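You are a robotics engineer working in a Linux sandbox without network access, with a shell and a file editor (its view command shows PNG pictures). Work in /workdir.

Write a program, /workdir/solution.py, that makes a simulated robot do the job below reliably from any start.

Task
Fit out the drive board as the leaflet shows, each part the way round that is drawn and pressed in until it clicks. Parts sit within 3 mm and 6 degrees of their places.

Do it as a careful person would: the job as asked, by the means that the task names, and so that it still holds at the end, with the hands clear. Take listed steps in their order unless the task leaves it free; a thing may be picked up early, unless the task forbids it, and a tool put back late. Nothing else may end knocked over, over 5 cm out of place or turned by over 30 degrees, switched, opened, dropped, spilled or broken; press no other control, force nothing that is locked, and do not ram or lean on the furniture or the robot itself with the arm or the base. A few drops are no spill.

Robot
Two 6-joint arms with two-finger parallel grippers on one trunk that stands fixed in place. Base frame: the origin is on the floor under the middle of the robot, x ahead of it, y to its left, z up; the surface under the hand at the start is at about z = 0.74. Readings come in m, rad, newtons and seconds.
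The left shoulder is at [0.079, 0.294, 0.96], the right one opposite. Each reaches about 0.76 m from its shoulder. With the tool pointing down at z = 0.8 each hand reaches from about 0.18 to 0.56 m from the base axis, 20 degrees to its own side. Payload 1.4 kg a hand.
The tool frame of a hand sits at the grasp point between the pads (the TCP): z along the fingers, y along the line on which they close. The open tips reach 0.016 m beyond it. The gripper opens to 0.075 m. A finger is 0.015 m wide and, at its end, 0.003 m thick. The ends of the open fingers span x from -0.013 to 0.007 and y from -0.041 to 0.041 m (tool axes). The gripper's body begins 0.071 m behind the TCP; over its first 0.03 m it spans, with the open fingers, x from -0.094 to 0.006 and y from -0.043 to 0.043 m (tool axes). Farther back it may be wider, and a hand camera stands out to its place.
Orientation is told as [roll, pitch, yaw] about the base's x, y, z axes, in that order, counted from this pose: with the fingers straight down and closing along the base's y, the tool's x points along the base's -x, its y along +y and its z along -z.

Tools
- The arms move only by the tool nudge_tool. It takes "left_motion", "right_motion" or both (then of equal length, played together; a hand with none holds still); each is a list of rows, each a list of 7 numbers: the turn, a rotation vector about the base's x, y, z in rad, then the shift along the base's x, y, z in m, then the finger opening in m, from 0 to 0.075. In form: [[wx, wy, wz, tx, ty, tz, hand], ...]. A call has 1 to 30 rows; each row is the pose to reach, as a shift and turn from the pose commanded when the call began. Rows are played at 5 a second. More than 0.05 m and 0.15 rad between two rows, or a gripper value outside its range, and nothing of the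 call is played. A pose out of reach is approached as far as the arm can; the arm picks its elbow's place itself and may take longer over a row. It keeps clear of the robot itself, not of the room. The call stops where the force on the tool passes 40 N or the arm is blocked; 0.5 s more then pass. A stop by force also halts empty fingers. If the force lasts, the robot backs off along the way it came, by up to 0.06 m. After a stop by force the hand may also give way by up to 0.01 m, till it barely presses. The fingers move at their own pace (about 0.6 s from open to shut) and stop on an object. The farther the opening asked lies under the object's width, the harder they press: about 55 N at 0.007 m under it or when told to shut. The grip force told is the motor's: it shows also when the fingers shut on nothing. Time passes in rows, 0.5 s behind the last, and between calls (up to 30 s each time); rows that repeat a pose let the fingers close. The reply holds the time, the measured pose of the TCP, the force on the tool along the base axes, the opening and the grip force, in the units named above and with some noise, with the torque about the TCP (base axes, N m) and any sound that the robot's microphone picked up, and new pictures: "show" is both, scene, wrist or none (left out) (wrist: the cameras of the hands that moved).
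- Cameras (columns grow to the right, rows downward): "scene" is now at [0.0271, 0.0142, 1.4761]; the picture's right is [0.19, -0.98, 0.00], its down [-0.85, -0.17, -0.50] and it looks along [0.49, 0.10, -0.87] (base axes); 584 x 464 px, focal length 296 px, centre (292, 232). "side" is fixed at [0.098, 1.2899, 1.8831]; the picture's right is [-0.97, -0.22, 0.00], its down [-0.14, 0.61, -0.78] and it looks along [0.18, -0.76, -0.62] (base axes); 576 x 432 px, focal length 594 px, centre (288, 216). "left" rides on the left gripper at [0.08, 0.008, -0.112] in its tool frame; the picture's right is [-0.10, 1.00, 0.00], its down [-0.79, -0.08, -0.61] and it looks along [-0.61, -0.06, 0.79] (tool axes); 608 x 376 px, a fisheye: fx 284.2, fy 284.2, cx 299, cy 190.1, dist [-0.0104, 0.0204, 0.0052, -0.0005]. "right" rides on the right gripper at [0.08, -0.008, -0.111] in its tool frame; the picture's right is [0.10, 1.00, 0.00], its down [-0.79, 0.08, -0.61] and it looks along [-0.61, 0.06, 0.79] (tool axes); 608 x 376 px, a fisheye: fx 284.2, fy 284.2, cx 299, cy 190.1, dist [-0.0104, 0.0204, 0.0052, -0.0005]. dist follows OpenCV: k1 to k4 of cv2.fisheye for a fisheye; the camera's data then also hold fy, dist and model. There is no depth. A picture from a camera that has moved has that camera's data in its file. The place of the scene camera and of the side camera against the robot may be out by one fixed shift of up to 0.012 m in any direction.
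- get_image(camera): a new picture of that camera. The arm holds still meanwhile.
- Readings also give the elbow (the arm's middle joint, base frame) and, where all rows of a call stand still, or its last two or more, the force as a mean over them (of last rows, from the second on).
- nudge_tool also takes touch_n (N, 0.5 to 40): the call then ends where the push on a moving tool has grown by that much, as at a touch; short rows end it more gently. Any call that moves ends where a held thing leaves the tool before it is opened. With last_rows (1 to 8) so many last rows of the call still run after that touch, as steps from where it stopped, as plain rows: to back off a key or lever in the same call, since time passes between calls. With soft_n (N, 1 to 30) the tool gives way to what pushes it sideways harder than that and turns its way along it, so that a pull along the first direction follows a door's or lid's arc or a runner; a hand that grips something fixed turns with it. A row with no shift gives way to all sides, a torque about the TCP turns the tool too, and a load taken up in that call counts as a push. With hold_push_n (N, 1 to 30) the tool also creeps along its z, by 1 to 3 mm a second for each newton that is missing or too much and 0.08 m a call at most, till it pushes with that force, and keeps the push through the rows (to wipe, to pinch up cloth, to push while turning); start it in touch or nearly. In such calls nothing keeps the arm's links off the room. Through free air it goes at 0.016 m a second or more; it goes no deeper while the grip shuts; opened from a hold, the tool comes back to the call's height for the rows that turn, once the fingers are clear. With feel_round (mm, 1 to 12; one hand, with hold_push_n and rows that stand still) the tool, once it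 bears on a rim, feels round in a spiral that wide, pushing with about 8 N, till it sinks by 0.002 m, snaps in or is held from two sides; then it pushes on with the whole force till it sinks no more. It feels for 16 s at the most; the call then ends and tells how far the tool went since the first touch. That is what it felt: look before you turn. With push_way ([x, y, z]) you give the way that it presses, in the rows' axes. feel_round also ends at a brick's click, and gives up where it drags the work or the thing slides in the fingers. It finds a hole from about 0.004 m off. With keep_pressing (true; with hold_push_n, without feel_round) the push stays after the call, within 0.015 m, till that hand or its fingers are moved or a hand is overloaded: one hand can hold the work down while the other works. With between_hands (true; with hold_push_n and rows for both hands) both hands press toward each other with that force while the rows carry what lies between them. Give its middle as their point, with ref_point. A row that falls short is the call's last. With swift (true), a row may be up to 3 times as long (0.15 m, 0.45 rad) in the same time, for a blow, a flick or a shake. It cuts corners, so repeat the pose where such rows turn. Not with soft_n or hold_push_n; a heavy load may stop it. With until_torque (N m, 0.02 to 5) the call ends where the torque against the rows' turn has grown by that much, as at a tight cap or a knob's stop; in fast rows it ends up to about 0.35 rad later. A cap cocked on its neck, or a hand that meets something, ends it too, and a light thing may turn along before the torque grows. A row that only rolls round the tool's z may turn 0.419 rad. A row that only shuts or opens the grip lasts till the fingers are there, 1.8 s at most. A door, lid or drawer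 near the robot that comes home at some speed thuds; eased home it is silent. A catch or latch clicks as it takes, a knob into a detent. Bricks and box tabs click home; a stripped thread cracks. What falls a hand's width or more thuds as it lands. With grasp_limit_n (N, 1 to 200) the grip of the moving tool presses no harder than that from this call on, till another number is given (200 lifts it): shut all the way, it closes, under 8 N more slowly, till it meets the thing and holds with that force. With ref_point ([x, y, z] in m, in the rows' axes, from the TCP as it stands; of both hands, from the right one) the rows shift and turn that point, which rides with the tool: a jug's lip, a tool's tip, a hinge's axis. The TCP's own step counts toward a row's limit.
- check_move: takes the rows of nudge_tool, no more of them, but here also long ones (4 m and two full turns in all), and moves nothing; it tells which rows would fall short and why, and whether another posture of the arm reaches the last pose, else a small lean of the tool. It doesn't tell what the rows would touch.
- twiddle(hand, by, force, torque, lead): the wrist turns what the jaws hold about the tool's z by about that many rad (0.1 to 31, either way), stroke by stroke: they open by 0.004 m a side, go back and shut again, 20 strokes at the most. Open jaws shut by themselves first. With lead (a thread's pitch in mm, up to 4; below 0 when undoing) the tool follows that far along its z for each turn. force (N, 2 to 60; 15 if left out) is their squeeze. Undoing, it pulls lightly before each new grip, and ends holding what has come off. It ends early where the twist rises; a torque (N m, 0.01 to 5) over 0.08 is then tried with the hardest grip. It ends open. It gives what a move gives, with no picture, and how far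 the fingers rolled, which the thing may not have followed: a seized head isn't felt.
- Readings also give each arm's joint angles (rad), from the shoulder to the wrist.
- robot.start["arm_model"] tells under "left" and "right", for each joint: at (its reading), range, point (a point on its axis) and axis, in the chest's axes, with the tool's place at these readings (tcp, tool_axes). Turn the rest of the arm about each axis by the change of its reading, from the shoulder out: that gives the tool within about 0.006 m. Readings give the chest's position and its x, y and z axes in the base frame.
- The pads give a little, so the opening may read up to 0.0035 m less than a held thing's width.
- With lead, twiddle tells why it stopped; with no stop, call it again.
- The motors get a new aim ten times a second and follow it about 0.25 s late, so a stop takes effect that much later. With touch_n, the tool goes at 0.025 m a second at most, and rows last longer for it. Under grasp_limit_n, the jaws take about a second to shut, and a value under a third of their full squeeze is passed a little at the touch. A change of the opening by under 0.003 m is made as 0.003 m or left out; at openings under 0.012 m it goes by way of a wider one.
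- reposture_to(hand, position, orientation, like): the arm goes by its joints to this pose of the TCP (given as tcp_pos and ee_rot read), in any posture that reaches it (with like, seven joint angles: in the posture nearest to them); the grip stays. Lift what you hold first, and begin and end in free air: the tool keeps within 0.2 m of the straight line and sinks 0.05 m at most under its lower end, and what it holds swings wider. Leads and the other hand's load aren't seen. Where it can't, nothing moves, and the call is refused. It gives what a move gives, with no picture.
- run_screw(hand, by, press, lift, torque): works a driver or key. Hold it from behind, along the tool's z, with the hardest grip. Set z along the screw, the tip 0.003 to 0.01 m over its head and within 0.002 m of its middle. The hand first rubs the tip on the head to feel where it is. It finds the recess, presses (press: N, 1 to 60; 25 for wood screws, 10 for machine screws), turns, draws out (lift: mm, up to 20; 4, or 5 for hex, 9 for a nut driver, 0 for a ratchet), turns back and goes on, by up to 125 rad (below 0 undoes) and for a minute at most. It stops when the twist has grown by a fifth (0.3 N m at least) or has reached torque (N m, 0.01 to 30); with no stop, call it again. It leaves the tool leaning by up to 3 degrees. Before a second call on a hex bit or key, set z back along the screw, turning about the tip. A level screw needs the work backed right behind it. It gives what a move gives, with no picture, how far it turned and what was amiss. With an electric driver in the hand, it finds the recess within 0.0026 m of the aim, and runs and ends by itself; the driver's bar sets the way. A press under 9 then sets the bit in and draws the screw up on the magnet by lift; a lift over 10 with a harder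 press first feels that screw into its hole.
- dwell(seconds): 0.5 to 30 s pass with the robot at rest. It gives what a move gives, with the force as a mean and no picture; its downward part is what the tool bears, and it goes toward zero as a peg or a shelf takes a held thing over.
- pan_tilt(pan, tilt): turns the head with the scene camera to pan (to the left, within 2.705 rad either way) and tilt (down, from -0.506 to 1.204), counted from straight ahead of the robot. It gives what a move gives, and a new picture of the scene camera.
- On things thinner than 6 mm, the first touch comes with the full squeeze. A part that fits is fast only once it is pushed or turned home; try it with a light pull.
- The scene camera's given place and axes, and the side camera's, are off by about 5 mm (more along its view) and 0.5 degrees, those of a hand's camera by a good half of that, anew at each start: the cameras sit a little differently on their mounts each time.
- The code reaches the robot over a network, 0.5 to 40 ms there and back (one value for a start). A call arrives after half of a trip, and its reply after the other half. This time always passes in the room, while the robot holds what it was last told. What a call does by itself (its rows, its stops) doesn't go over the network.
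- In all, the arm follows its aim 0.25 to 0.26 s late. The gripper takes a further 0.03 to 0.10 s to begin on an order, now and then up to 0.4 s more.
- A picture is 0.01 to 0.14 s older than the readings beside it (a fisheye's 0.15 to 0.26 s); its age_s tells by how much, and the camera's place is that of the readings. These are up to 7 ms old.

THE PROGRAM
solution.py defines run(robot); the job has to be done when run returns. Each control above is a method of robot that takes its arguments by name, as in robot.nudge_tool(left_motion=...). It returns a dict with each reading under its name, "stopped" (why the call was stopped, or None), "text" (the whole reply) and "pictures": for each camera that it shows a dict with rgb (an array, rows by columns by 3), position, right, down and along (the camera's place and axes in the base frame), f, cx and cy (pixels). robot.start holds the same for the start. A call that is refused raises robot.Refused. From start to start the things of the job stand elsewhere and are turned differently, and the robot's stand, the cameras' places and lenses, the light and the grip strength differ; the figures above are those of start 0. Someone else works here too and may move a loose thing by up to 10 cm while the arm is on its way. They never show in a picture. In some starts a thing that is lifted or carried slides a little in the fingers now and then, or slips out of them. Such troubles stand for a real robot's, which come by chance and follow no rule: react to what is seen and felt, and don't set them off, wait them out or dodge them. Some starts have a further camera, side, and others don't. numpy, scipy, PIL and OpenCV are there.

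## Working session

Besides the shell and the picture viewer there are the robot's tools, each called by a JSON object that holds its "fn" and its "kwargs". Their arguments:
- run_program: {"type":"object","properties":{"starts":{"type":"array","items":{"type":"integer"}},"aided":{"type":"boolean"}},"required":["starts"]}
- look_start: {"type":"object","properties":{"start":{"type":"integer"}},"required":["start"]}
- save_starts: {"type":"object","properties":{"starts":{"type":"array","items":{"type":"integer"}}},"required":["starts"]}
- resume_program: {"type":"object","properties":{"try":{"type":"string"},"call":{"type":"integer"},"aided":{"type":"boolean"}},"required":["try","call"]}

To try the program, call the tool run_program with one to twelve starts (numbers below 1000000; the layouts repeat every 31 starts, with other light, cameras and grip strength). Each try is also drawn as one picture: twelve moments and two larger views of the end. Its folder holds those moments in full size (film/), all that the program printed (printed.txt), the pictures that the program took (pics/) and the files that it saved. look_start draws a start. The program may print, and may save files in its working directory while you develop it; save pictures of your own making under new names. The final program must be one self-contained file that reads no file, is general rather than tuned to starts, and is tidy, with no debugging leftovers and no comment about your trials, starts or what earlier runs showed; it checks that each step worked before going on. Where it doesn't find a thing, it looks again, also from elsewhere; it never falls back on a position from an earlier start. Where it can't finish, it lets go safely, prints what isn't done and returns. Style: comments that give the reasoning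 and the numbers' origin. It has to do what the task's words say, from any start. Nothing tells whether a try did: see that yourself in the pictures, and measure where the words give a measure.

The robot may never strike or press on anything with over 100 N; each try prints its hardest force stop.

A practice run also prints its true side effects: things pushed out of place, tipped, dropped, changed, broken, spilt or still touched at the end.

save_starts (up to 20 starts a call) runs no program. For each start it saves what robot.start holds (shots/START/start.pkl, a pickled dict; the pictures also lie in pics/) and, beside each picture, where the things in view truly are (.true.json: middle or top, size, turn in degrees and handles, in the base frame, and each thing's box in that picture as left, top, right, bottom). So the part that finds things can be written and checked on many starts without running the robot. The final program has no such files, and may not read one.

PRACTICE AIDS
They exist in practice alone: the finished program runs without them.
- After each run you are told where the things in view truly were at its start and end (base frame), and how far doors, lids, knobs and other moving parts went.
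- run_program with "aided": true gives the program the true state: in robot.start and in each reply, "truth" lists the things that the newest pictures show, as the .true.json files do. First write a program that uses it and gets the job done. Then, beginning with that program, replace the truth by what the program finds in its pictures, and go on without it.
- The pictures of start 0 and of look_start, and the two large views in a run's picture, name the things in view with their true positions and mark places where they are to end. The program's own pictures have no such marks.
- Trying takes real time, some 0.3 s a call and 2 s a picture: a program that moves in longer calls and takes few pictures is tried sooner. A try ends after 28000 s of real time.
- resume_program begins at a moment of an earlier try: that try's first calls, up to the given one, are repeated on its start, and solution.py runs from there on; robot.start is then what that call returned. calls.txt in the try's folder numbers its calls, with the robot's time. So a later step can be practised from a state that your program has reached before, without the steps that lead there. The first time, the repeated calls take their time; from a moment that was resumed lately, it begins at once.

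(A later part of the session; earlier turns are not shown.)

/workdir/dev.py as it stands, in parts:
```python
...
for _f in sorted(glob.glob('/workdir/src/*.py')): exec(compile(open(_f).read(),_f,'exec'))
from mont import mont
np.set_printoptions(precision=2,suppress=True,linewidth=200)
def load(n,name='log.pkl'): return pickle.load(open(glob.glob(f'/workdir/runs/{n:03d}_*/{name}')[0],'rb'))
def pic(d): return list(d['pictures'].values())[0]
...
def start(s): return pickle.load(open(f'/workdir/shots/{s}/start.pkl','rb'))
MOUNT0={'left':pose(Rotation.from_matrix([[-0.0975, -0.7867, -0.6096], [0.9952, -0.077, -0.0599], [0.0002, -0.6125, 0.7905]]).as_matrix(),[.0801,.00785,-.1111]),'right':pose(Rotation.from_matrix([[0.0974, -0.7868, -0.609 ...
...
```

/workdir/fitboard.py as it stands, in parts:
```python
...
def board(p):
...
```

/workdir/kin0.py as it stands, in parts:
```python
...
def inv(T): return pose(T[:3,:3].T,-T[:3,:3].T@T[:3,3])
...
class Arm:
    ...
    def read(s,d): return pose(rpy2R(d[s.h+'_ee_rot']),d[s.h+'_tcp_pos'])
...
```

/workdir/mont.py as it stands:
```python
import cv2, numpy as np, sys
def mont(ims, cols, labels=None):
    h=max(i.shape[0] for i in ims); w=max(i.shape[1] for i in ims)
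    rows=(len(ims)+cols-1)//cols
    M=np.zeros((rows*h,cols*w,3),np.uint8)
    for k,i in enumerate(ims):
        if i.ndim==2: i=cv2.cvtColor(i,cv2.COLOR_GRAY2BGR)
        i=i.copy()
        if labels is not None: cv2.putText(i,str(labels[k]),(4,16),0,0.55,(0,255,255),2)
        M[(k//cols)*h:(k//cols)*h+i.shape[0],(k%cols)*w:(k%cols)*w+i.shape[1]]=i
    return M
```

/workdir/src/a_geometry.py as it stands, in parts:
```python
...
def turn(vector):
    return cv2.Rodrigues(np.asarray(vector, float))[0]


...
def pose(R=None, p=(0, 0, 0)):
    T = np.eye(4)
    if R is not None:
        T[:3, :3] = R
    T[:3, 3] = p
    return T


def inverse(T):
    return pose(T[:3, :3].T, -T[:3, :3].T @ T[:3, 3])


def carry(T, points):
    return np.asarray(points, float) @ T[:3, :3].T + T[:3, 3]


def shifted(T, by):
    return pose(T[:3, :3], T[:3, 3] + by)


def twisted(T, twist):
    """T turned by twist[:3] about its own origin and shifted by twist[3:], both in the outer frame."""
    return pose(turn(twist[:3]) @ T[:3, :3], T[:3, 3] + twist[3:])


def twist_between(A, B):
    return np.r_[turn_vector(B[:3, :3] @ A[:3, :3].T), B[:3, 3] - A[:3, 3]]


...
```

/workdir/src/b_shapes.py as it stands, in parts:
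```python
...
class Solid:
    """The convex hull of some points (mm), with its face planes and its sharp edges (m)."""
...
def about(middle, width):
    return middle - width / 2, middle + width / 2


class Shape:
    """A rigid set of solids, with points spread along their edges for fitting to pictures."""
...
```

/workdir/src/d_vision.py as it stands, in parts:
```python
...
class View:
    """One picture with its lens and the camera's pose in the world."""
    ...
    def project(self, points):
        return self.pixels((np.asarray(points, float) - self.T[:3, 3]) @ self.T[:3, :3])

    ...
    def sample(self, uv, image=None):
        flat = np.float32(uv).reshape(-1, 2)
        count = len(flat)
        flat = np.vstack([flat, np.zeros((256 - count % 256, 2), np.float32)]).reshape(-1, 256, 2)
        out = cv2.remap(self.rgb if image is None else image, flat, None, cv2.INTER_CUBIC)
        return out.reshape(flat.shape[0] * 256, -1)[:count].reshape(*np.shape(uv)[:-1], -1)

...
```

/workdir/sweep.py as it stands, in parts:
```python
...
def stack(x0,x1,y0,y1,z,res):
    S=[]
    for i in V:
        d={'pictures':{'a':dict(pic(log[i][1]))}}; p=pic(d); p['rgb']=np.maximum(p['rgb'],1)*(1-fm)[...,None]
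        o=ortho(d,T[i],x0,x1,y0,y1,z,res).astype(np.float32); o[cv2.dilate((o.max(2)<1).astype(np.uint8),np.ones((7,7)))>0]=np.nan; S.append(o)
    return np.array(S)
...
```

View /workdir/v/a.png

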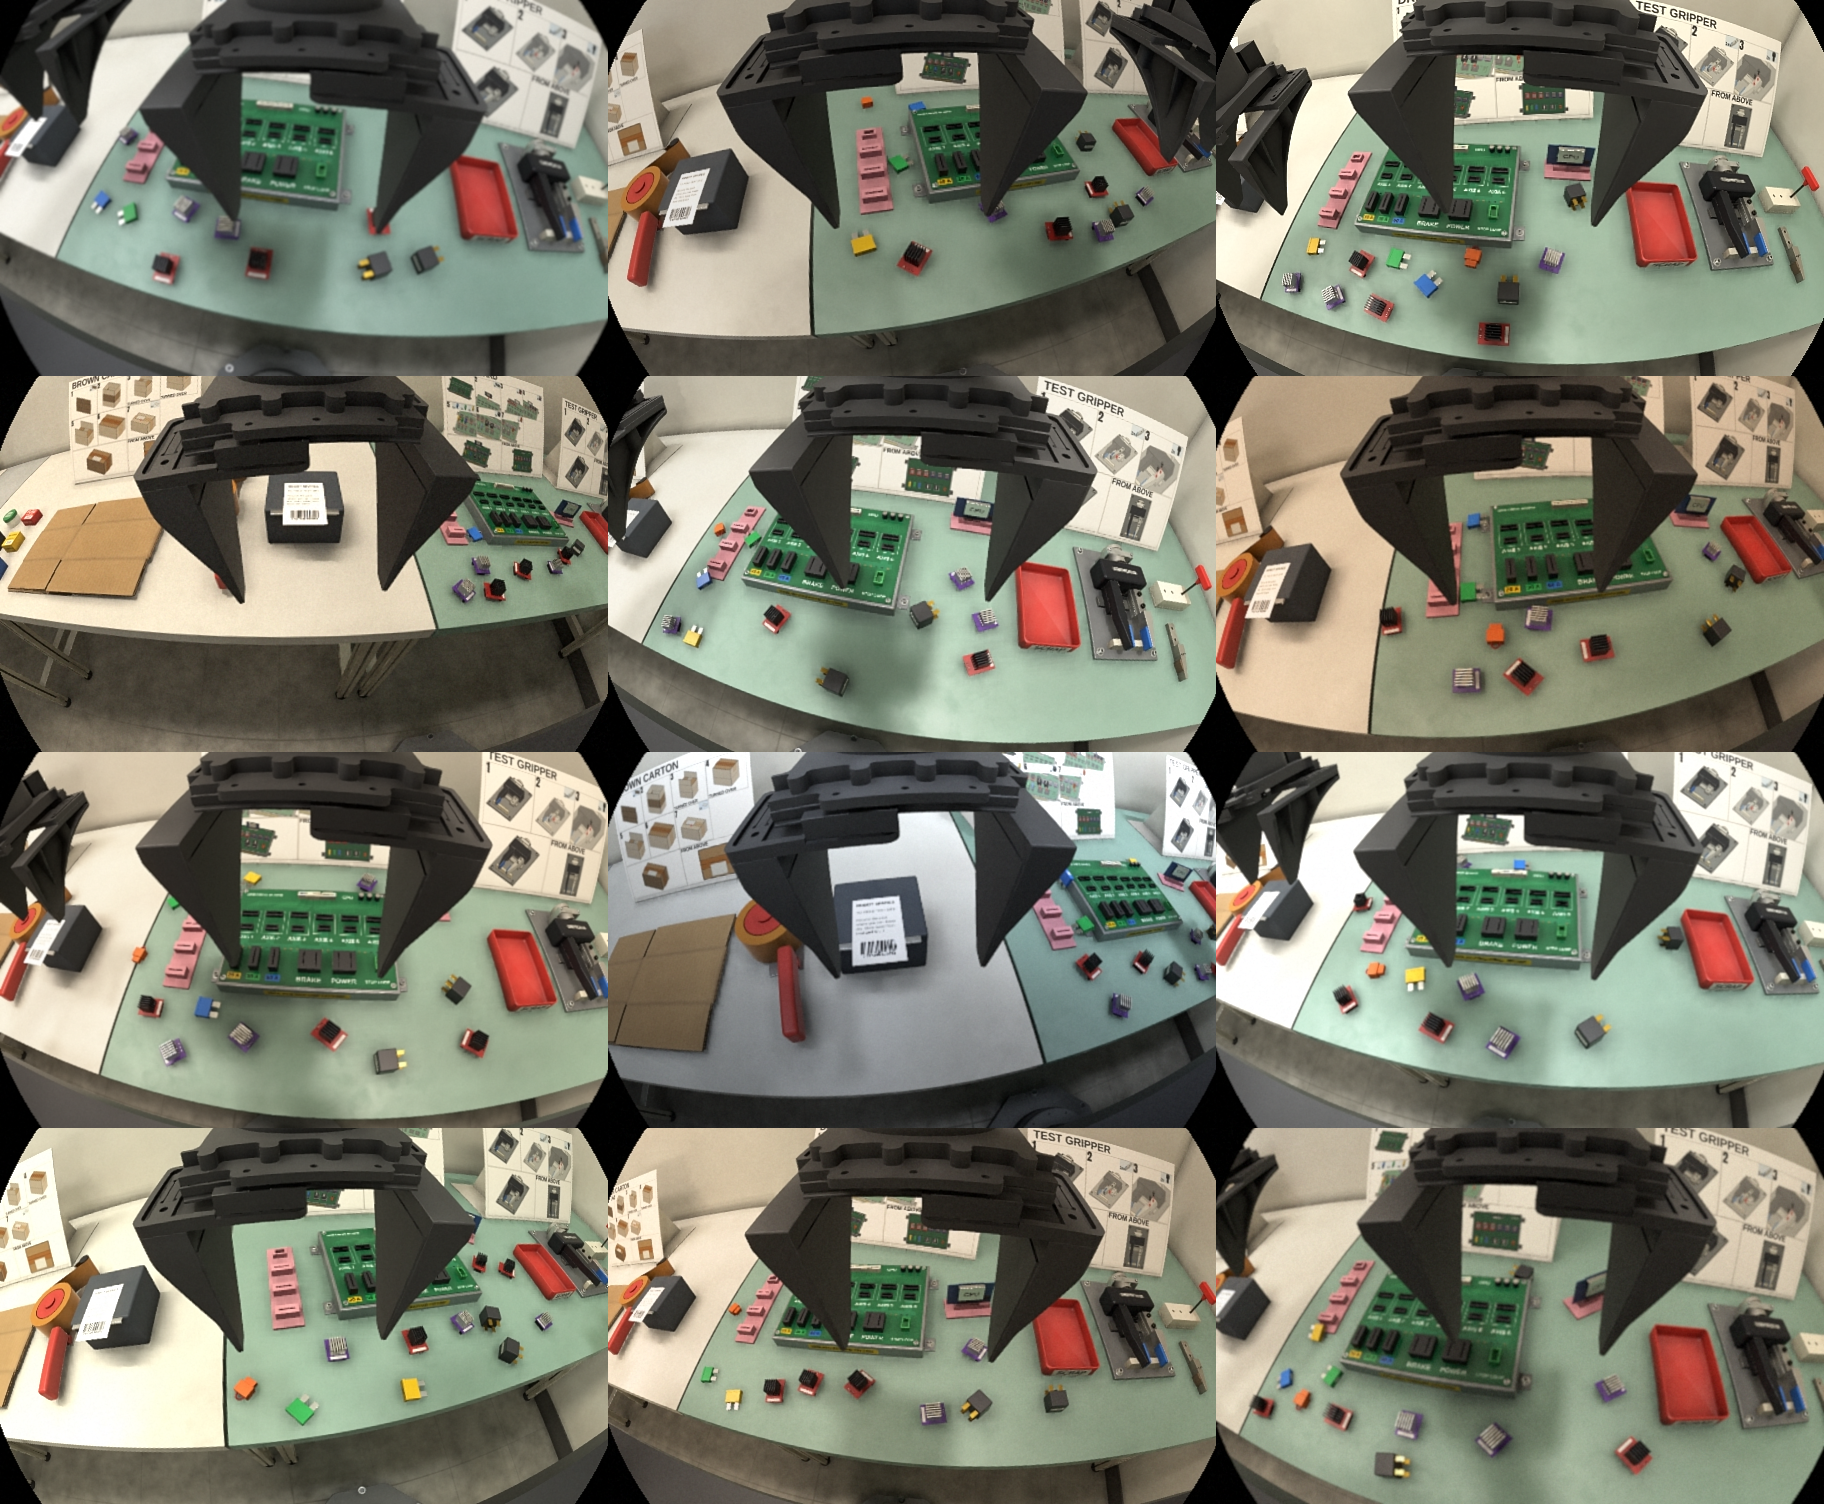

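```bash
cd /workdir && python3 -c "
import pickle
p,C,M=pickle.load(open('board2.pkl','rb')); print({k:round(float(v),2) for k,v in p.items()})
from dev import *
for s in (0,5):
    d=start(s); print([k for k in d]); print({k:(v if not hasattr(v,'shape') else v.shape) for k,v in d['pictures']['left'].items()})
log=load(7); print(log[-3][1]['text']); print(log[-3][1].keys())
for t,d in log:
    if t=='touch': print(d['text']); break
"
cat > src/c_models.py <<'EOF'
# ---------------------------------------------------------------- the things of the job
# All sizes are in mm and were measured on close pictures. The board's frame has its origin in the middle of the
# circuit board's top, x to the back, y to the left. A part's frame lies under its pins, turned as the leaflet draws it.

BENCH = 0.74
BOARD_HEIGHT = 28 * MM


def finger_solids(side, rings):
    """A finger with its pad in the plane y = 0, from rings of (z, thickness, front x, back x) in the tool's frame."""
    corners = [[(x, side * y, z) for x in (front, back) for y in (0, thick)] for z, thick, front, back in rings]
    return [Solid(a + b, "finger") for a, b in zip(corners, corners[1:])]


# The fingers as the hand's own camera sees their outline.
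SEEN_RINGS = [(16, 1.8, 6.5, -6.9), (-12, 6.8, 6.5, -27.3), (-50, 22.7, 6.5, -49.9)]
SEEN_FINGERS = {side: Shape(finger_solids(side, SEEN_RINGS)
                            + [box((-94, 6.5), sorted((0, 25 * side)), (-100, -50.01), "finger", edges=False)])
                for side in (1, -1)}
SEEN_PALM = Shape([box((-94, 6.5), 86, (-100, -62), "finger", edges=False)])


def seen_hand(T, opening):
    return [(SEEN_FINGERS[side], T @ pose(p=EY * side * opening / 2)) for side in (1, -1)] + [(SEEN_PALM, T)]


def both_fingers(opening):
    return Shape([Solid(s.points / MM + EY * side * opening / 2 / MM, "finger", bool(s.edges))
                  for side in (1, -1) for s in SEEN_FINGERS[side].solids] + SEEN_PALM.solids)


def resting_poses(shape, weight_centre):
    """The poses in which a shape lies still on a level top, with the angle (rad) that it takes to tip each over."""
    hull, rests = ConvexHull(shape.corners), []
    for plane in hull.equations[np.unique(hull.equations.round(4) + 0.0, axis=0, return_index=True)[1]]:
        R = Rotation.align_vectors([-EZ], [plane[:3]])[0].as_matrix()
        points = (shape.corners - weight_centre) @ R.T
        height = -points[:, 2].min()
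        foot = points[points[:, 2] < 1e-6 - height, :2]
        tip = np.arctan2(-ConvexHull(foot, qhull_options="QJ").equations[:, 2].max(), height)
        if tip > 7 * DEG:
            rests.append((pose(R, EZ * height - R @ weight_centre), tip))
    return rests


class Kind:
    """A kind of thing: its shape, the colour that gives it away, and how it may be held.

    A grip is a block of the part with the axis (0: x, 1: y) along which the jaws close on it.
    """

    def __init__(self, name, colour, solids, weight_centre=None, grips=(), either_way=False):
        self.name, self.colour, self.shape = name, colour, Shape(solids, 1.0 if grips else 2.0)
        self.grips, self.either_way = grips, either_way
        self.middle = (self.shape.corners.min(0) + self.shape.corners.max(0)) / 2
        self.radius = np.linalg.norm(self.shape.corners - self.middle, axis=1).max()
        self.rests = resting_poses(self.shape, np.array(weight_centre) * MM) if grips else [(np.eye(4), 1.0)]


def driver(colour, length, sink_material, height):
    sink, plate = box(20, 20, (10.6, height), sink_material), box(length, 30, (9, 10.6), colour)
    pins = length / 2 - 6
    solids = [sink, plate, box(about(length / 2 - 3.5, 4.3), 22.4, (10.6, 10.65), "white"),
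              box(about(pins, 4.9), 24, (0, 9), "black"), box(about(-pins, 4.9), 16, (0, 9), "black")]
    return Kind(colour + " driver", colour, solids, (0, 0, height / 2), [(sink, 0), (sink, 1), (plate, 1)])


def fuse(colour):
    solids = [box(29, 8.8, (12, 30.3), colour), box(30, 10, (30.3, 34), colour)]
    solids += [box(about(x, 7.5), 1, (0, 12), "steel") for x in (-8.15, 8.15)]
    body = box(30, 10, (12, 34), colour)
    return Kind(colour + " fuse", colour, solids, (0, 0, 22), [(body, 0), (body, 1)], True)


def relay():
    body = box(28, 28, (11, 36), "grey")
    solids = [body, box(22.7, 7, (36, 36.05), "steel")]
    solids += [box(about(x, 6.1), about(y, 0.8), (0, 11), "gold") for x in (-8.2, 8.2) for y in (-8.6, 8.6)]
    return Kind("relay", "grey", solids, (0, 0, 22), [(body, 0), (body, 1)], True)


def jumper():
    body = box(22, 14, (9.4, 26.2), "orange")
    solids = [body, box(16.2, 8, (0, 9.4), "orange"), box(14, 3, (26.2, 34), "wire", edges=False)]
    return Kind("loop jumper", "orange", solids, (0, 0, 16), [(body, 0), (body, 1)], True)


def card():
    cover = box((-8, -0.8), 44, (24, 54), "steel")
    solids = [cover, box(1.6, 80, (8, 56), "navy"), box((0.8, 3.8), 44, (24, 54), "black"),
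              box(1.6, about(-6, 57), (0, 8), "gold")]
    return Kind("processor card", "navy", solids, (-2, 0, 35), [(cover, 1), (box((-8, 3.8), 44, (24, 54), "steel"), 0)])


CARD, RELAY, JUMPER = card(), relay(), jumper()
RED, PURPLE = driver("red", 40, "black", 30.6), driver("purple", 34, "steel", 25.6)
BLUE, GREEN, YELLOW = fuse("blue"), fuse("green"), fuse("yellow")

STAND = Kind("card stand", "pink", [box(44, 84, (0, 5), "pink"), box(12, about(-6.4, 66), (5, 16), "pink")])
CARD_IN_STAND = pose(p=EZ * 8 * MM)
HOLDER = Kind("fuse holder", "pink", [box(184, 48, (0, 5), "pink"), box(about(69, 16), 26, (5, 15), "pink")]
              + [box(about(x, 16), 36, (5, 20), "pink") for x in (-69, -23, 23)])
TRAY = Kind("scrap tray", "red", [box(150, 100, (0, 28), "red")], either_way=True)


class Seat:
    """A place on the board: the kind that goes there, its pose when home, and how deep the socket is."""

    def __init__(self, name, kind, x, y, z, mouth):
        self.name, self.kind, self.T, self.depth = name, kind, pose(p=np.array([x, y, z]) * MM), (mouth - z) * MM


# The leaflet's steps 2 to 7. Within a step, the places farthest from the side that the hand comes from are first.
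STEPS = [
    [Seat("CPU", CARD, 74.1, 0, 1.5, 9.5)],
    [Seat(f"axis {3 - k}", RED, 18, 20 + 40 * k, 0, 5.3) for k in range(3)],
    [Seat(f"axis {4 + k}", PURPLE, 18, -20 - 40 * k, 0, 5.3) for k in range(3)],
    [Seat("fuse", kind, -55, y, 1.7, 13.7) for kind, y in ((BLUE, 48), (GREEN, 76), (YELLOW, 104))],
    [Seat("brake", RELAY, -55, -2, 1.65, 12.65), Seat("power", RELAY, -55, -50, 1.65, 12.65)],
    [Seat("stop loop", JUMPER, -55, -100, 0.3, 9.7)],
]
SEATS = [seat for step in STEPS for seat in step]


def board_shape():
    solids = [box(184, 250, (-1.6, 0), "pcb"), box(191.4, 257.4, (-28, -2.7), "steel"),
              box(about(74.1, 9.1), about(-6.07, 62.1), (0, 9.5), "white"),
              box(about(77, 12), (-117, -73), (0, 15), "pcb", edges=False)]
    for seat in SEATS:
        x, y = seat.T[:2, 3] / MM
        if seat.kind in (RED, PURPLE):
            pins = 14 if seat.kind is RED else 11
            solids += [box(about(x + a, 9.3), about(y, w), (0, 5.3), "black") for a, w in ((pins, 28.35), (-pins, 20.35))]
        elif seat.kind is RELAY:
            solids += [box(about(x, 31.8), about(y, 31.8), (0, 12.65), "grey")]
        elif seat.kind is JUMPER:
            solids += [box(about(x, 20.8), about(y, 13), (0, 9.7), "socket"), box(about(x, 17), about(y, 9), (1, 9.75), "black")]
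        elif seat.kind is not CARD:
            solids += [box(about(x, 33.7), about(y, 12.85), (0, 13.7), "grey"),
                       box(about(-81, 10.2), about(y, 20.4), (-1, 0.05), seat.kind.colour)]
    return Shape(solids, 2.0)


BOARD = board_shape()


EOF
python3 -c "
from dev import *
for k in (CARD,RELAY,JUMPER,RED,PURPLE,BLUE):
    print(k.name,[(np.round(T[2,:3],2).tolist(),round(t/DEG)) for T,t in k.rests])
"
```

```text
{'bx': 91.94, 'by': 124.99, 'dx': 18.0, 'ra': 13.97, 'pa': 10.98, 'sx': 9.36, 'sl': 28.35, 'ss': 20.36, 'sh': 5.32, 'fx': -54.95, 'fl': 33.71, 'fw': 12.84, 'fh': 13.71, 'f1': 104.05, 'f3': 48.04, 'r1': -1.98, 'r2': -50.01, 'rl': 31.73, 'rw': 31.83, 'rh': 12.65, 'jy': -100.04, 'jx': -54.92, 'jl': 20.82, 'jw': 13.01, 'jh': 9.68, 'jil': 18.0, 'jiw': 10.0, 'cx': 74.11, 'cy': -6.07, 'cl': 62.12, 'cw': 9.12, 'ch': 9.53, 'lx': -81.01, 'll': 10.22, 'lw': 20.37, 'rim': 3.72, 'rimz': 2.67, 'fsl': 28.0, 'fsw': 1.5, 'rsy': 7.0, 'rsl': 26.0, 'dy': 0.0, 'ro': 0.02, 'po': -0.04, 'csl': 57.0, 'csw': 2.5}
['stopped', 'text', 'time_s', 'left_tcp_pos', 'left_ee_rot', 'left_wrist_force', 'left_torque', 'left_width', 'left_grip_force', 'left_joint angles', 'left_elbow', 'right_tcp_pos', 'right_ee_rot', 'right_wrist_force', 'right_torque', 'right_width', 'right_grip_force', 'right_joint angles', 'right_elbow', 'chest position', 'chest axes', 'head pan, tilt', 'pictures', 'arm_model']
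{'position': (3,), 'right': (3,), 'down': (3,), 'along': (3,), 'f': 284.2, 'cx': 299.0, 'cy': 190.1, 'fy': 284.2, 'dist': (4,), 'model': 'fisheye', 'age_s': 0.171, 'rgb': (376, 608, 3)}
['stopped', 'text', 'time_s', 'left_tcp_pos', 'left_ee_rot', 'left_wrist_force', 'left_torque', 'left_width', 'left_grip_force', 'left_joint angles', 'left_elbow', 'right_tcp_pos', 'right_ee_rot', 'right_wrist_force', 'right_torque', 'right_width', 'right_grip_force', 'right_joint angles', 'right_elbow', 'chest position', 'chest axes', 'head pan, tilt', 'pictures', 'arm_model']
{'position': (3,), 'right': (3,), 'down': (3,), 'along': (3,), 'f': 284.2, 'cx': 299.0, 'cy': 190.1, 'fy': 284.2, 'dist': (4,), 'model': 'fisheye', 'age_s': 0.229, 'rgb': (376, 608, 3)}
time_s: 94.4
left_tcp_pos: [0.299, 0.0294, 0.7624]
left_ee_rot: [-0.017, -0.504, -1.557]
left_wrist_force: [-2.4, 4.0, 16.3]
left_mean force: [-1.79, 3.77, 15.53]
left_torque: [0.19, 0.11, 0.04]
left_width: 0.0
left_grip_force: 38.6
left_joint angles: [0.759, 0.494, 0.0, 2.194, 0.098, 1.206, -0.735]
left_elbow: [0.1652, 0.2002, 1.192]
right_tcp_pos: [0.2506, -0.4518, 1.0001]
right_ee_rot: [-0.008, -0.002, -0.002]
right_wrist_force: [-0.8, 1.1, -1.1]
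right_mean force: [-0.92, 0.94, -0.7]
right_torque: [-0.02, 0.0, -0.04]
right_width: 0.075
right_grip_force: 0.1
right_joint angles: [-0.571, 0.023, 0.0, 1.723, 1.389, 1.578, -0.569]
right_elbow: [0.0822, -0.3139, 1.2239]
left joints allow a turn about the tool's z of: [1.222, -2.967]
chest position: [-0.0, 0.0, 0.96]
chest axes: [[1.0, 0.0, 0.0002], [0.0, 1.0, 0.0], [-0.0002, 0.0, 1.0]]
head pan, tilt: [0.086, 1.103]
dict_keys(['stopped', 'text', 'time_s', 'left_tcp_pos', 'left_ee_rot', 'left_wrist_force', 'left_mean force', 'left_torque', 'left_width', 'left_grip_force', 'left_joint angles', 'left_elbow', 'right_tcp_pos', 'right_ee_rot', 'right_wrist_force', 'right_mean force', 'right_torque', 'right_width', 'right_grip_force', 'right_joint angles', 'right_elbow', "left joints allow a turn about the tool's z of", 'chest position', 'chest axes', 'head pan, tilt', 'truth', 'pictures', 'cmd'])
time_s: 50.6
left_tcp_pos: [0.3997, 0.3103, 0.7734]
left_ee_rot: [0.002, 0.0, 0.0]
left_wrist_force: [1.2, -0.7, -0.7]
left_torque: [0.06, 0.0, 0.01]
left_width: 0.0
left_grip_force: 38.9
left_joint angles: [-0.026, 0.668, 0.0, 1.796, 0.677, 1.573, -0.026]
left_elbow: [0.244, 0.305, 1.1669]
right_tcp_pos: [0.2505, -0.4515, 0.9999]
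right_ee_rot: [-0.008, -0.002, 0.0]
right_wrist_force: [0.6, 0.2, -0.6]
right_torque: [-0.02, -0.01, -0.03]
right_width: 0.075
right_grip_force: 0.0
right_joint angles: [-0.569, 0.023, 0.0, 1.724, 1.389, 1.578, -0.569]
right_elbow: [0.0822, -0.3139, 1.2239]
left joints allow a turn about the tool's z of: [2.094, -2.094]
chest position: [0.0001, 0.0001, 0.9601]
chest axes: [[1.0, 0.0, 0.0], [0.0, 1.0, 0.0], [0.0, 0.0, 1.0]]
head pan, tilt: [0.086, 1.103]
stopped in row 2 (left hand): the force on the tool changed by as much as was asked; the commanded pose now lies on the row's line, as far along as the tool got
processor card [([1.0, 0.0, 0.0], 61), ([-1.0, 0.0, 0.0], 62)]
relay [([1.0, 0.0, 0.0], 38), ([0.0, 1.0, 0.0], 38), ([0.0, 0.0, 1.0], 22), ([-0.0, 0.0, -1.0], 14), ([-0.0, -1.0, 0.0], 38), ([-1.0, 0.0, 0.0], 38)]
loop jumper [([1.0, 0.0, 0.0], 31), ([0.0, 1.0, 0.0], 43), ([0.0, 0.0, 1.0], 14), ([-0.0, -1.0, 0.0], 43), ([-1.0, 0.0, 0.0], 31)]
red driver [([0.89, 0.0, -0.45], 30), ([0.0, 0.97, -0.24], 31), ([0.0, 0.0, 1.0], 34), ([-0.0, 0.0, -1.0], 33), ([-0.0, -0.97, -0.24], 31), ([-0.89, 0.0, -0.45], 30)]
purple driver [([0.93, 0.0, 0.37], 9), ([0.91, 0.0, -0.42], 27), ([0.0, 0.95, -0.32], 27), ([0.0, 0.0, 1.0], 39), ([-0.0, 0.0, -1.0], 38), ([-0.0, -0.95, -0.32], 27), ([-0.91, 0.0, -0.42], 27), ([-0.93, 0.0, 0.37], 9)]
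blue fuse [([1.0, 0.0, 0.03], 18), ([0.0, 1.0, 0.03], 61), ([-0.0, 0.0, -1.0], 23), ([-0.0, -1.0, 0.03], 61), ([-1.0, 0.0, 0.03], 18)]
```

```bash
cd /workdir && cat > src/e_arm.py <<'EOF'
# ---------------------------------------------------------------- the arms
# Lengths and joint ranges are those of robot.start["arm_model"]. Joints are counted here as: swing of the arm's
# plane, shoulder, elbow, wrist pitch, wrist yaw and roll.

SIDES = dict(left=1, right=-1)
DOWN = np.diag([-1.0, 1.0, -1.0])
UPPER_ARM, FOREARM, FOREARM_BEND = 0.264, np.hypot(0.245, 0.06), np.arctan2(0.06, 0.245)
LINKS = np.array([(0, 0, 0), (0.02, 0, 0), (0, 0, UPPER_ARM), (0.245, 0, 0.06), (0, 0, -0.074), (0, 0, 0)])
AXES = np.array([EZ, EY, EY, EY, EX, EZ])
ZEROS = np.array([0, 0, np.pi / 2, np.pi / 2, 0, 0])
WRIST_TO_TOOL = pose(DOWN, (-0.044, 0, -0.1663))
LOWEST = np.array([-2.58, -1.535, FOREARM_BEND, -1.535, -1.535, -2.059])
HIGHEST = np.array([2.58, 2.059, 3.054, 1.535, 1.535, 2.059])
# Rough masses (kg) and their places in each link. They only give the pattern of the sag, whose size is fitted.
MASSES = np.array([0, 1.24, 0.85, 0.46, 0.35, 0.6])
MASS_PLACES = np.array([(0, 0, 0), (0, 0, 0.13), (0.12, 0, 0.055), (0.02, 0, -0.05), (0, 0, -0.03), (0, 0, -0.085)])
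WIDEST = 0.075


def shoulder(side):
    return np.array([0.06, 0.3 * side, 0.96])


def aimed(heading, lean):
    """The tool's axes with the fingers leaning from straight down toward the heading, camera underneath."""
    return turn(EZ * heading) @ turn(-EY * lean) @ DOWN


def link_frames(side, q):
    frames = [pose(p=shoulder(side))]
    for link, axis, angle in zip(LINKS, AXES, q - ZEROS):
        frames.append(frames[-1] @ pose(turn(axis * angle), link))
    return np.array(frames[1:] + [frames[-1] @ WRIST_TO_TOOL])


def joints_for(side, T):
    """Joint angles for a tool pose or a stack of them. Beyond its reach the elbow comes out straight."""
    wrist = T @ inverse(WRIST_TO_TOOL)
    x, y, z = np.moveaxis(wrist[..., :3, 3] - shoulder(side), -1, 0)
    swing = np.arctan2(y, x)
    c, s = np.cos(swing)[..., None], np.sin(swing)[..., None]
    out, across = c * wrist[..., 0, :] + s * wrist[..., 1, :], c * wrist[..., 1, :] - s * wrist[..., 0, :]
    pitch = np.arctan2(out[..., 2], wrist[..., 2, 2])
    r, z = np.hypot(x, y) - 0.02 + 0.074 * np.sin(pitch), z + 0.074 * np.cos(pitch)
    bend = np.arccos(np.clip((r * r + z * z - UPPER_ARM ** 2 - FOREARM ** 2) / (2 * UPPER_ARM * FOREARM), -1, 1))
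    lift = np.arctan2(r, z) - np.arctan2(FOREARM * np.sin(bend), UPPER_ARM + FOREARM * np.cos(bend))
    elbow = bend + FOREARM_BEND
    return np.stack([swing, lift, elbow, pitch + np.pi - lift - elbow,
                     np.arcsin(np.clip(-across[..., 2], -1, 1)), np.arctan2(across[..., 0], across[..., 1])], -1)


def slack(q):
    """How far (rad) a posture is from the nearest joint stop. The elbow counts from 0.3 rad short of straight."""
    return np.minimum(q - LOWEST - [0, 0, 0.3, 0, 0, 0], HIGHEST - q).min(-1)


class Errors:
    """How one arm's true tool pose differs from its readings, learnt from its camera's views of the board.

    Each joint has an offset, a sag under its load, play that the load takes up, and a scale error. The arm's foot may
    be shifted, and the tool a little shifted and turned on the wrist.
    """

    USUAL = np.r_[np.zeros(6), 0, 0.0005, 0.0005, 0.0045, 0.0125, 0, np.zeros(21)]
    SPREAD = np.r_[0.02, 0.02, 0.02, 0.04, 0.04, 0.04, 1e-6, 0.001, 0.001, 0.004, 0.006, 0.006, np.full(6, 0.003),
                   np.full(6, 0.003), 0.008, 0.008, 0.003, np.full(3, 0.005), np.full(3, 0.0007)]
    # What the model leaves unexplained, from one posture to the next.
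    SCATTER = np.diag(np.r_[np.full(3, 0.15 * DEG), np.full(3, 0.5 * MM)] ** 2)

    def __init__(self, side):
        self.side, self.values, self.sights = side, self.USUAL.copy(), []
        self.covariance = np.diag(self.SPREAD ** 2)

    def posture(self, reading):
        """The joint angles of a reading, and what each of a joint's four errors is multiplied with there."""
        q = joints_for(self.side, reading)
        frames = link_frames(self.side, q)[:6]
        places = np.array([carry(F, p) for F, p in zip(frames, MASS_PLACES)])
        loads = np.array([np.cross(-9.81 * MASSES[j:] @ (places[j:] - F[:3, 3]), EZ) @ F[:3, :3] @ AXES[j]
                          for j, F in enumerate(frames)])
        return q, np.array([np.ones(6), loads, np.tanh(loads / 0.1), q - [0, 0.7, 1.6, 0.3, 0, 0]])

    def predict(self, q, factors):
        """The true tool pose, and its twist for a change of each value."""
        frames = link_frames(self.side, q + (self.values[:24].reshape(4, 6) * factors).sum(0))
        T = frames[6] @ pose(turn(self.values[27:30]), self.values[30:])
        axes = np.einsum("jab,jb->ja", frames[:6, :3, :3], AXES)
        by_joint = np.c_[axes, np.cross(axes, T[:3, 3] - frames[:6, :3, 3])].T
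        slopes = np.hstack([by_joint * f for f in factors] + [np.eye(6)[:, 3:], np.kron(np.eye(2), T[:3, :3])])
        return shifted(T, self.values[24:27]), slopes

    def true(self, reading):
        return self.predict(*self.posture(reading))[0]

    def doubt(self, reading):
        slopes = self.predict(*self.posture(reading))[1]
        return slopes @ self.covariance @ slopes.T + self.SCATTER

    def reading_for(self, T):
        reading = T
        for _ in range(3):
            reading = twisted(reading, twist_between(self.true(reading), T))
        return reading

    def learn(self, reading, T, covariance):
        """Take in one more measured tool pose and fit the values again; sights that don't agree count less."""
        self.sights.append((*self.posture(reading), T, np.linalg.inv(covariance + self.SCATTER)))
        for attempt in range(3):
            normal, pull = np.diag(self.SPREAD ** -2.0), (self.USUAL - self.values) / self.SPREAD ** 2
            for q, factors, seen, weight in self.sights:
                predicted, slopes = self.predict(q, factors)
                miss = twist_between(predicted, seen)
                weight = weight / (1 + (attempt > 0) * miss @ weight @ miss / 25)
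                normal, pull = normal + slopes.T @ weight @ slopes, pull + slopes.T @ weight @ miss
            self.covariance = np.linalg.inv(normal)
            self.values = self.values + self.covariance @ pull


class Trouble(Exception):
    """A step didn't go as planned; the caller looks again and tries anew."""


class Arm:
    """One arm. Poses that come in and go out are true ones; readings stay inside."""

    def __init__(self, robot, name):
        self.robot, self.name, self.side = robot, name, SIDES[name]
        self.errors = Errors(self.side)
        self.jaws = WIDEST
        self.take(robot.start)
        self.mount = inverse(self.reading) @ View(robot.start["pictures"][name]).told

    def take(self, reply):
        self.reply = reply
        R = Rotation.from_euler("xyz", reply[self.name + "_ee_rot"]).as_matrix() @ DOWN
        self.reading = pose(R, reply[self.name + "_tcp_pos"])
        self.opening = reply[self.name + "_width"]
        self.force = np.array(reply.get(self.name + "_mean force", reply[self.name + "_wrist_force"]))

    @property
    def T(self):
        return self.errors.true(self.reading)

    def play(self, twists, jaws=None, **options):
        self.jaws = self.jaws if jaws is None else float(np.clip(jaws, 0, WIDEST))
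        rows = [[*map(float, twist), self.jaws] for twist in twists]
        self.take(self.robot.nudge_tool(**{self.name + "_motion": rows}, **options))
        return self.reply

    def wait(self, rows=1, jaws=None, **options):
        return self.play(np.zeros((rows, 6)), jaws, **options)

    def shift(self, twist, step=0.04, rest=0, **options):
        """A straight move by a twist, in rows of at most that length, with some rows of rest at the end."""
        count = int(max(np.linalg.norm(twist[3:]) / step, np.linalg.norm(twist[:3]) / (3 * step))) + 1
        count = min(count, 30 - rest)
        return self.play(np.minimum(np.arange(1, count + rest + 1) / count, 1)[:, None] * twist, **options)

    def follow(self, readings, jaws=None):
        """Go through poses in free air. Rows count from the last reading, which also takes out the arm's droop."""
        while len(readings):
            twists = np.array([twist_between(self.reading, T) for T in readings[:30]])
            twists = twists[np.cumsum(np.linalg.norm(twists[:, :3], axis=1) > 1.6) == 0]
            reply = self.play(twists, jaws)
            distance, angle = gap(self.reading, readings[len(twists) - 1])
            if reply["stopped"] or distance > 0.02 or angle > 0.1:
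                raise Trouble(f"the {self.name} arm fell short of its way")
            readings = readings[len(twists):]
            readings = between(self.reading, readings[0]) + readings[1:] if readings else []

    def go(self, T, step=0.04, within=0.002, jaws=None):
        """A straight move in free air, repeated until the readings are near enough."""
        target = self.errors.reading_for(T)
        for attempt in range(4):
            distance, angle = gap(self.reading, target)
            if attempt and distance < within and angle < 12 * within:
                break
            self.follow(between(self.reading, target, step), jaws)

    def picture(self):
        """A view from the hand's camera. One row of rest first, as the picture is 0.26 s older than the readings."""
        view = View(self.wait(show="wrist")["pictures"][self.name], self.T @ self.mount)
        view.hand = seen_hand(inverse(self.mount), self.opening)
        return view


def between(A, B, step=0.04):
    """Poses from A to B in steps that a row may take."""
    twist = twist_between(A, B)
    count = int(max(np.linalg.norm(twist[3:]) / step, np.linalg.norm(twist[:3]) / (3 * step))) + 1
    return [twisted(A, twist * (k + 1) / count) for k in range(count)]


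EOF
python3 - <<'EOF'
import re
s=open('/workdir/dev.py').read()
s=s.replace("from mont import mont","from mont import mont\nfrom truths import truth")
open('/workdir/dev.py','w').write(s)
EOF
python3 -c "
from dev import *
log=load(6); p,C,M=pickle.load(open('board2.pkl','rb'))
B=pose(p=[.452,.01,.768])
for h in ('left','right'):
    E=Errors(SIDES[h]); out=[]
    for i in C:
        d=log[i][1]
        if d['hand']!=h: continue
        rd=View(pic(d)).T@inverse(MOUNT0[h])
        assert gap(link_frames(SIDES[h],joints_for(SIDES[h],rd))[6],rd)[0]<1e-6
        T=B@C[i]@inverse(M[h])
        m=twist_between(E.true(rd),T); t=time.time(); E.learn(rd,T,np.zeros((6,6))); 
        print(i,m[:3]/DEG,m[3:]/MM,np.sqrt(np.diag(E.doubt(rd)))[3:]/MM,round(time.time()-t,3))
    print((E.values*1000)[:24].reshape(4,6),E.values[24:]*1000)
"
```

```text
0 [ 1.96  2.04 -0.12] [ 0.1   7.86 -1.35] [0.71 0.71 0.71] 0.004
1 [ 0.19 -0.16  0.29] [2.41 0.78 0.04] [0.67 0.66 0.63] 0.006
2 [-0.09  0.14  0.  ] [ 0.63 -0.23  0.01] [0.68 0.65 0.61] 0.008
3 [ 0.02 -0.08 -0.23] [-0.3  -1.27 -0.38] [0.63 0.6  0.62] 0.01
4 [ 0.06 -0.08 -0.11] [ 0.61 -0.05 -0.38] [0.66 0.6  0.65] 0.011
5 [ 0.11 -0.11  0.21] [1.6  0.27 0.66] [0.64 0.61 0.61] 0.013
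6 [-0.04 -0.01  0.06] [0.78 0.25 0.32] [0.62 0.58 0.62] 0.015
7 [ 0.15  0.17 -0.06] [-0.41  0.47 -0.98] [0.6  0.58 0.59] 0.017
8 [0.02 0.03 0.11] [ 0.24 -0.07  0.37] [0.63 0.59 0.61] 0.018
9 [0.08 0.01 0.01] [ 0.13 -0.36 -0.07] [0.59 0.56 0.57] 0.02
10 [0.06 0.03 0.02] [ 0.54  0.05 -0.57] [0.57 0.57 0.55] 0.022
11 [ 0.87  0.8  -2.31] [ 6.25 -0.11  9.98] [0.82 0.88 0.89] 0.024
12 [ 0.16  0.12 -0.16] [-0.01  0.59 -1.98] [0.62 0.7  0.63] 0.026
13 [ 0.42 -0.12  0.13] [1.05 1.3  0.21] [0.65 0.66 0.54] 0.027
14 [ 0.05 -0.1  -0.05] [ 0.12 -0.92  0.82] [0.6  0.61 0.53] 0.029
15 [-0.03  0.09 -0.06] [-0.06 -0.9  -0.29] [0.59 0.59 0.53] 0.031
16 [0.25 0.01 0.18] [ 0.76  0.93 -0.01] [0.6  0.6  0.54] 0.032
17 [-0.02  0.07 -0.05] [-1.24 -1.84 -0.16] [0.6  0.57 0.54] 0.034
18 [ 0.03 -0.19  0.09] [0.36 1.24 0.67] [0.55 0.55 0.54] 0.036
[[-5.3   0.99 -8.12 56.55 13.11  4.98]
 [ 0.    0.59  0.43  5.94 12.94  0.  ]
 [ 0.    0.02 -0.18  1.92  0.81  0.  ]
 [ 2.66  1.73 -0.53 -0.54 -0.05 -0.77]] [12.7   2.27 -1.75  2.92 -1.32 -0.05  0.46 -0.02 -0.42]
46 [-0.11  0.2   0.36] [-0.9  -1.32  2.18] [0.71 0.71 0.71] 0.003
47 [-0.01  0.1  -0.22] [ 1.65 -1.5  -0.1 ] [0.67 0.66 0.63] 0.005
48 [ 0.   -0.03 -0.1 ] [ 0.07 -0.86  0.25] [0.68 0.65 0.61] 0.007
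49 [0.05 0.03 0.28] [-0.78  1.35 -0.3 ] [0.63 0.6  0.62] 0.008
50 [-0.09 -0.17  0.1 ] [ 0.38  0.25 -0.28] [0.66 0.61 0.66] 0.01
51 [ 0.01 -0.18 -0.21] [ 0.7  -0.39  0.62] [0.64 0.61 0.61] 0.012
52 [-0.17  0.28 -0.05] [ 0.3   0.01 -1.19] [0.63 0.59 0.63] 0.015
53 [ 0.19 -0.28 -0.13] [1.51 0.83 0.09] [0.64 0.6  0.62] 0.016
54 [-0.05  0.06 -0.1 ] [0.54 0.59 1.11] [0.6  0.57 0.59] 0.019
55 [-0.04  0.05 -0.05] [ 0.49  0.19 -0.39] [0.59 0.58 0.57] 0.02
56 [-0.17  0.22  0.26] [-0.57  0.26 -1.89] [0.63 0.66 0.66] 0.022
57 [-0.08  0.1   0.06] [-0.13 -0.37 -0.81] [0.58 0.61 0.56] 0.023
58 [ 0.12 -0.43  0.01] [ 1.9  -0.85  0.73] [0.66 0.67 0.53] 0.026
59 [ 0.07 -0.28 -0.03] [ 1.11 -0.39  1.04] [0.6  0.62 0.53] 0.027
60 [-0.08 -0.07 -0.16] [ 0.35 -0.5   0.65] [0.59 0.59 0.53] 0.029
61 [-0.09 -0.02 -0.23] [ 0.2  -0.82  0.24] [0.59 0.59 0.53] 0.032
62 [-0.01  0.04  0.01] [-1.27  1.51  0.68] [0.59 0.57 0.53] 0.033
63 [ 0.03 -0.12  0.  ] [ 0.55 -0.79  0.38] [0.54 0.55 0.54] 0.035
[[-6.18 -3.44  1.85  4.64  5.8   6.81]
 [ 0.    0.2  -0.1   4.81 12.82 -0.  ]
 [ 0.   -0.08  0.04  3.24  0.58 -0.  ]
 [ 5.62  4.26 -0.99 -0.61 -0.17 -1.05]] [ 1.69 -0.58 -0.78  4.33  1.64 -0.05  0.88 -0.03 -0.44]
```

```bash
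cd /workdir && cat > src/f_plan.py <<'EOF'
# ---------------------------------------------------------------- room for the hand


def surface_points(solids, spacing):
    """Points about that far apart (mm) on the edges and faces of convex solids."""
    points = []
    for s in solids:
        for a, b, c in s.points[ConvexHull(s.points).simplices]:
            n = int(max(np.linalg.norm(b - a), np.linalg.norm(c - a)) / (0.3 * spacing * MM)) + 1
            u, v = np.array([(i, j) for i in range(n + 1) for j in range(n + 1 - i)]).T[..., None] / n
            points.append(a + u * (b - a) + v * (c - a))
    points = np.vstack([s.points for s in solids] + points)
    corners = sum(len(s.points) for s in solids)
    spread = np.unique(np.round(points / (spacing * MM)), axis=0, return_index=True)[1]
    return points[np.union1d(np.arange(corners), spread)]


# The hand's outline as the other hand's camera shows it from the side, and as the robot's description gives it.
TIP_RINGS = [(16, 3, 7, -7), (4.5, 5, 7, -13), (-14, 8.5, 7, -33.5)]
ROOT_RINGS = [(-14, 8.5, 7, -33.5), (-32.5, 16, 7, -53.5), (-39.5, 19, 7, -63.5)], [(-40, 19, 7, -64), (-46, 23, 7, -94), (-62, 24, 7, -94)]
TIP = surface_points(finger_solids(1, TIP_RINGS), 6)
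ROOT = surface_points(finger_solids(1, ROOT_RINGS[0]) + finger_solids(1, ROOT_RINGS[1]), 16)
BODY = surface_points([box((-94, 7), 86, (-101, -62), "finger"), box((-72, -16), 56, (-190, -101), "finger"),
                       box((-16, 70), 10, (-130, -118), "finger"), box((67, 95), 40, (-126, -98), "finger")], 18)


def hand_points(opening):
    """Points on the finger tips, and on the rest of the hand, in the tool's frame."""
    def pair(points):
        points = points + EY * opening / 2
        return np.vstack([points, points * [1, -1, 1]])
    return pair(TIP), np.vstack([pair(ROOT), BODY])


class Relief:
    """The height of everything on the bench, on a 1 mm grid. What is above it can be reached from straight above."""

    CORNER, SIZE = np.array([-0.1, -0.9]), (1200, 1800)

    def __init__(self, scene):
        self.heights, self.grown = np.full(self.SIZE, BENCH, np.float32), {}
        solids = [carry(T, s.points) for shape, T in scene for s in shape.solids]
        for points in sorted(solids, key=lambda p: p[:, 2].max()):
            outline = cv2.convexHull(np.int32(np.round((points[:, 1::-1] - self.CORNER[::-1]) / MM)))
            cv2.fillConvexPoly(self.heights, outline, float(points[:, 2].max()))

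    def room(self, points, margin):
        """How high the lowest of the points (last but one axis) is over anything within the margin (mm) beside it."""
        if margin not in self.grown:
            disc = cv2.getStructuringElement(cv2.MORPH_ELLIPSE, (2 * margin + 1,) * 2)
            self.grown[margin] = cv2.dilate(self.heights, disc)
        i, j = (np.clip(((points[..., k] - self.CORNER[k]) / MM + 0.5).astype(int), 0, self.SIZE[k] - 1) for k in (0, 1))
        return (points[..., 2] - self.grown[margin][i, j]).min(-1)

    def free_spots(self, region, count):
        """Places on the bare bench within a region (rows of its corners) that are farthest from anything else."""
        inside = np.zeros(self.SIZE, np.uint8)
        cv2.fillConvexPoly(inside, np.int32((region[:, 1::-1] - self.CORNER[::-1]) / MM), 1)
        room = cv2.distanceTransform(np.uint8(self.heights < BENCH + MM), cv2.DIST_L2, 5) * inside
        spots = []
        while len(spots) < count and room.max() > 30:
            i, j = np.unravel_index(room.argmax(), room.shape)
            spots.append(np.r_[self.CORNER + np.array([i, j]) * MM, BENCH])
            cv2.circle(room, (int(j), int(i)), 70, 0, -1)
        return spots


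def arm_points(side, q):
    """Middles of balls, 50 mm in radius, that cover the forearm and the wrist's motors."""
    frames = link_frames(side, q)
    forearm = [frames[2, :3, 3] + f * (frames[3, :3, 3] - frames[2, :3, 3]) for f in (0.4, 0.6, 0.8, 1)]
    return np.array(forearm + [frames[4, :3, 3], carry(frames[4], (0.04, 0, 0))])


# ---------------------------------------------------------------- ways to hold a part


def inside_solid(solid, points, margin):
    return (points @ solid.planes[:, :3].T + solid.planes[:, 3] < margin).all(-1)


class Holds:
    """The ways to hold one kind of part: tool poses in the part's frame, with the width and a cost for each.

    The jaws close on two faces of a block, and the tool may lean any way about that axis. For each lean the pads are
    laid as far over the faces as the bench, in each resting pose, and the socket allow.
    """

    def __init__(self, kind):
        depth = max(seat.depth for seat in SEATS if seat.kind is kind)
        floors = np.array([T[2] for T, _ in kind.rests])
        found = []
        for (block, axis), sign, lean in itertools.product(kind.grips, (1, -1), np.arange(-180, 180, 5) * DEG):
            low, high = block.points.min(0), block.points.max(0)
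            closing, other = np.eye(3)[axis], np.eye(3)[1 - axis]
            way = other * np.sin(lean) - EZ * np.cos(lean)
            R = np.c_[np.cross(sign * closing, way), sign * closing, way]
            width, size = (high - low)[axis], (high - low)[[1 - axis, 2]]

            def grid(reach, step):
                spans = [np.arange(-(r // step), r // step + 0.5) * step for r in reach]
                return (low + high) / 2 + np.array(list(itertools.product(*spans))) @ [other, EZ]

            places = grid(size / 2 + 8 * MM, 1.5 * MM) - 9 * MM * way
            x, _, z = np.moveaxis((grid(size / 2, 1.5 * MM) - places[:, None]) @ R / MM, -1, 0)
            covered = (z < 16) & (z > -6) & (x < 7) & (x > np.interp(z, (-14, 4.5, 16), (-33.5, -13, -7)))
            area = covered.sum(1) * 1.5 ** 2
            # A push goes straight through pads that lie over the block's middle; beside it, it would turn the part.
            lever = np.abs(((x * (R[:, 0] @ other) + z * (R[:, 2] @ other)) * covered).sum(1) / np.maximum(covered.sum(1), 1)
                           + (places - (low + high) / 2) @ other / MM)
            cost = 60 / np.clip(area, 1, 200) + 0.04 * lever
            places, cost = places[area > 30], cost[area > 30]
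            tips, rest = (points @ R.T for points in hand_points(width + 2 * MM))
            for solid in kind.shape.solids:
                sticks_out = np.abs(solid.points[:, axis] - (low + high)[axis] / 2).max() > width / 2 + 0.1 * MM
                if sticks_out:
                    cost[inside_solid(solid, places[:, None] + tips, 1.5 * MM).any(1)] = np.inf
            room = np.minimum((tips @ floors[:, :3].T).min(0), (rest @ floors[:, :3].T).min(0) - 3 * MM)
            room = np.c_[places @ floors[:, :3].T + floors[:, 3] + room, places[:, 2] + tips[:, 2].min() - depth - MM]
            chosen = set()
            for pair, need in itertools.product(itertools.combinations_with_replacement(room.T, 2), (1.5 * MM, 5 * MM)):
                fitting = np.where(np.minimum(*pair) > need, cost, np.inf)
                if len(fitting) and fitting.min() < np.inf:
                    chosen.add(fitting.argmin())
            found += [(pose(R, places[k]), width, cost[k], room[k, :-1] > MM) for k in chosen]
        self.T, self.width, self.cost, self.clears_bench = (np.array(column) for column in zip(*found))

    def crowding(self, relief, T, which):
        """Cost of the hand's nearness to other things, with the part at T: 0 at ease, more if tight, else infinite."""
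        cost = np.zeros(len(which))
        for width in np.unique(self.width[which]):
            for play, tip_margin, margin, height, price in ((7, 2, 6, 3.5 * MM, np.inf), (14, 4, 14, 8 * MM, 0.7)):
                open_ = np.flatnonzero((self.width[which] == width) & (cost < np.inf))
                tool = np.float32(T @ self.T[which[open_]])
                tips, rest = (np.float32(points) @ tool[:, :3, :3].transpose(0, 2, 1) + tool[:, None, :3, 3]
                              for points in hand_points(width + play * MM))
                cost[open_[(relief.room(tips, tip_margin) < MM) | (relief.room(rest, margin) < height)]] += price
        return cost


EOF
python3 -c "
from dev import *
print(len(TIP),len(ROOT),len(BODY))
for k in (CARD,RELAY,JUMPER,RED,PURPLE,BLUE):
    t=time.time(); H=Holds(k); print(k.name,len(H.T),H.clears_bench.sum(0),np.percentile(H.cost,[0,25,50,75,100]),round(time.time()-t,1))
"
```

```text
69 67 200
processor card 266 [ 0 51] [0.3  0.3  0.3  1.16 1.98] 7.6
relay 914 [125 125 232 144 125 125] [0.3  0.3  0.33 0.46 1.84] 2.9
loop jumper 870 [124 102 316 102 125] [0.3  0.36 0.45 0.63 2.  ] 1.1
red driver 737 [135  85 102  95  85 139] [0.3  0.34 0.52 1.33 2.29] 6.2
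purple driver 816 [230 169  62 129  67  62 166 219] [0.3  0.41 0.95 1.7  2.21] 5.3
blue fuse 876 [134  79 158  79 134] [0.3  0.32 0.41 0.64 2.16] 1.5
```

```bash
cd /workdir && python3 - <<'EOF'
from dev import *
ims=[]
for s in (0,9,14,21):
    d=start(s); v=View(d['pictures']['scene']); 
    xs=np.arange(.95,-.05,-.002); ys=np.arange(.8,-.8,-.002)
    X=np.stack([xs[:,None]+0*ys,ys[None]+0*xs[:,None],np.full((len(xs),len(ys)),.74)],-1)
    ims.append(np.uint8(np.clip(v.sample(v.project(X)),0,255))[...,::-1])
    print(v.T[:3,3], v.f)
cv2.imwrite('v/a.png',mont(ims,2))
d=start(0); cv2.imwrite('v/b.png',cv2.resize(d['pictures']['side']['rgb'][...,::-1].copy(),None,fx=2.5,fy=2.5,interpolation=cv2.INTER_CUBIC))
EOF
```

```text
[0.03 0.01 1.48] [296.2 296.2]
[ 0.04 -0.02  1.49] [227.9 227.9]
[0.02 0.01 1.47] [298.6 298.6]
[ 0.02 -0.02  1.47] [234.4 234.4]
```

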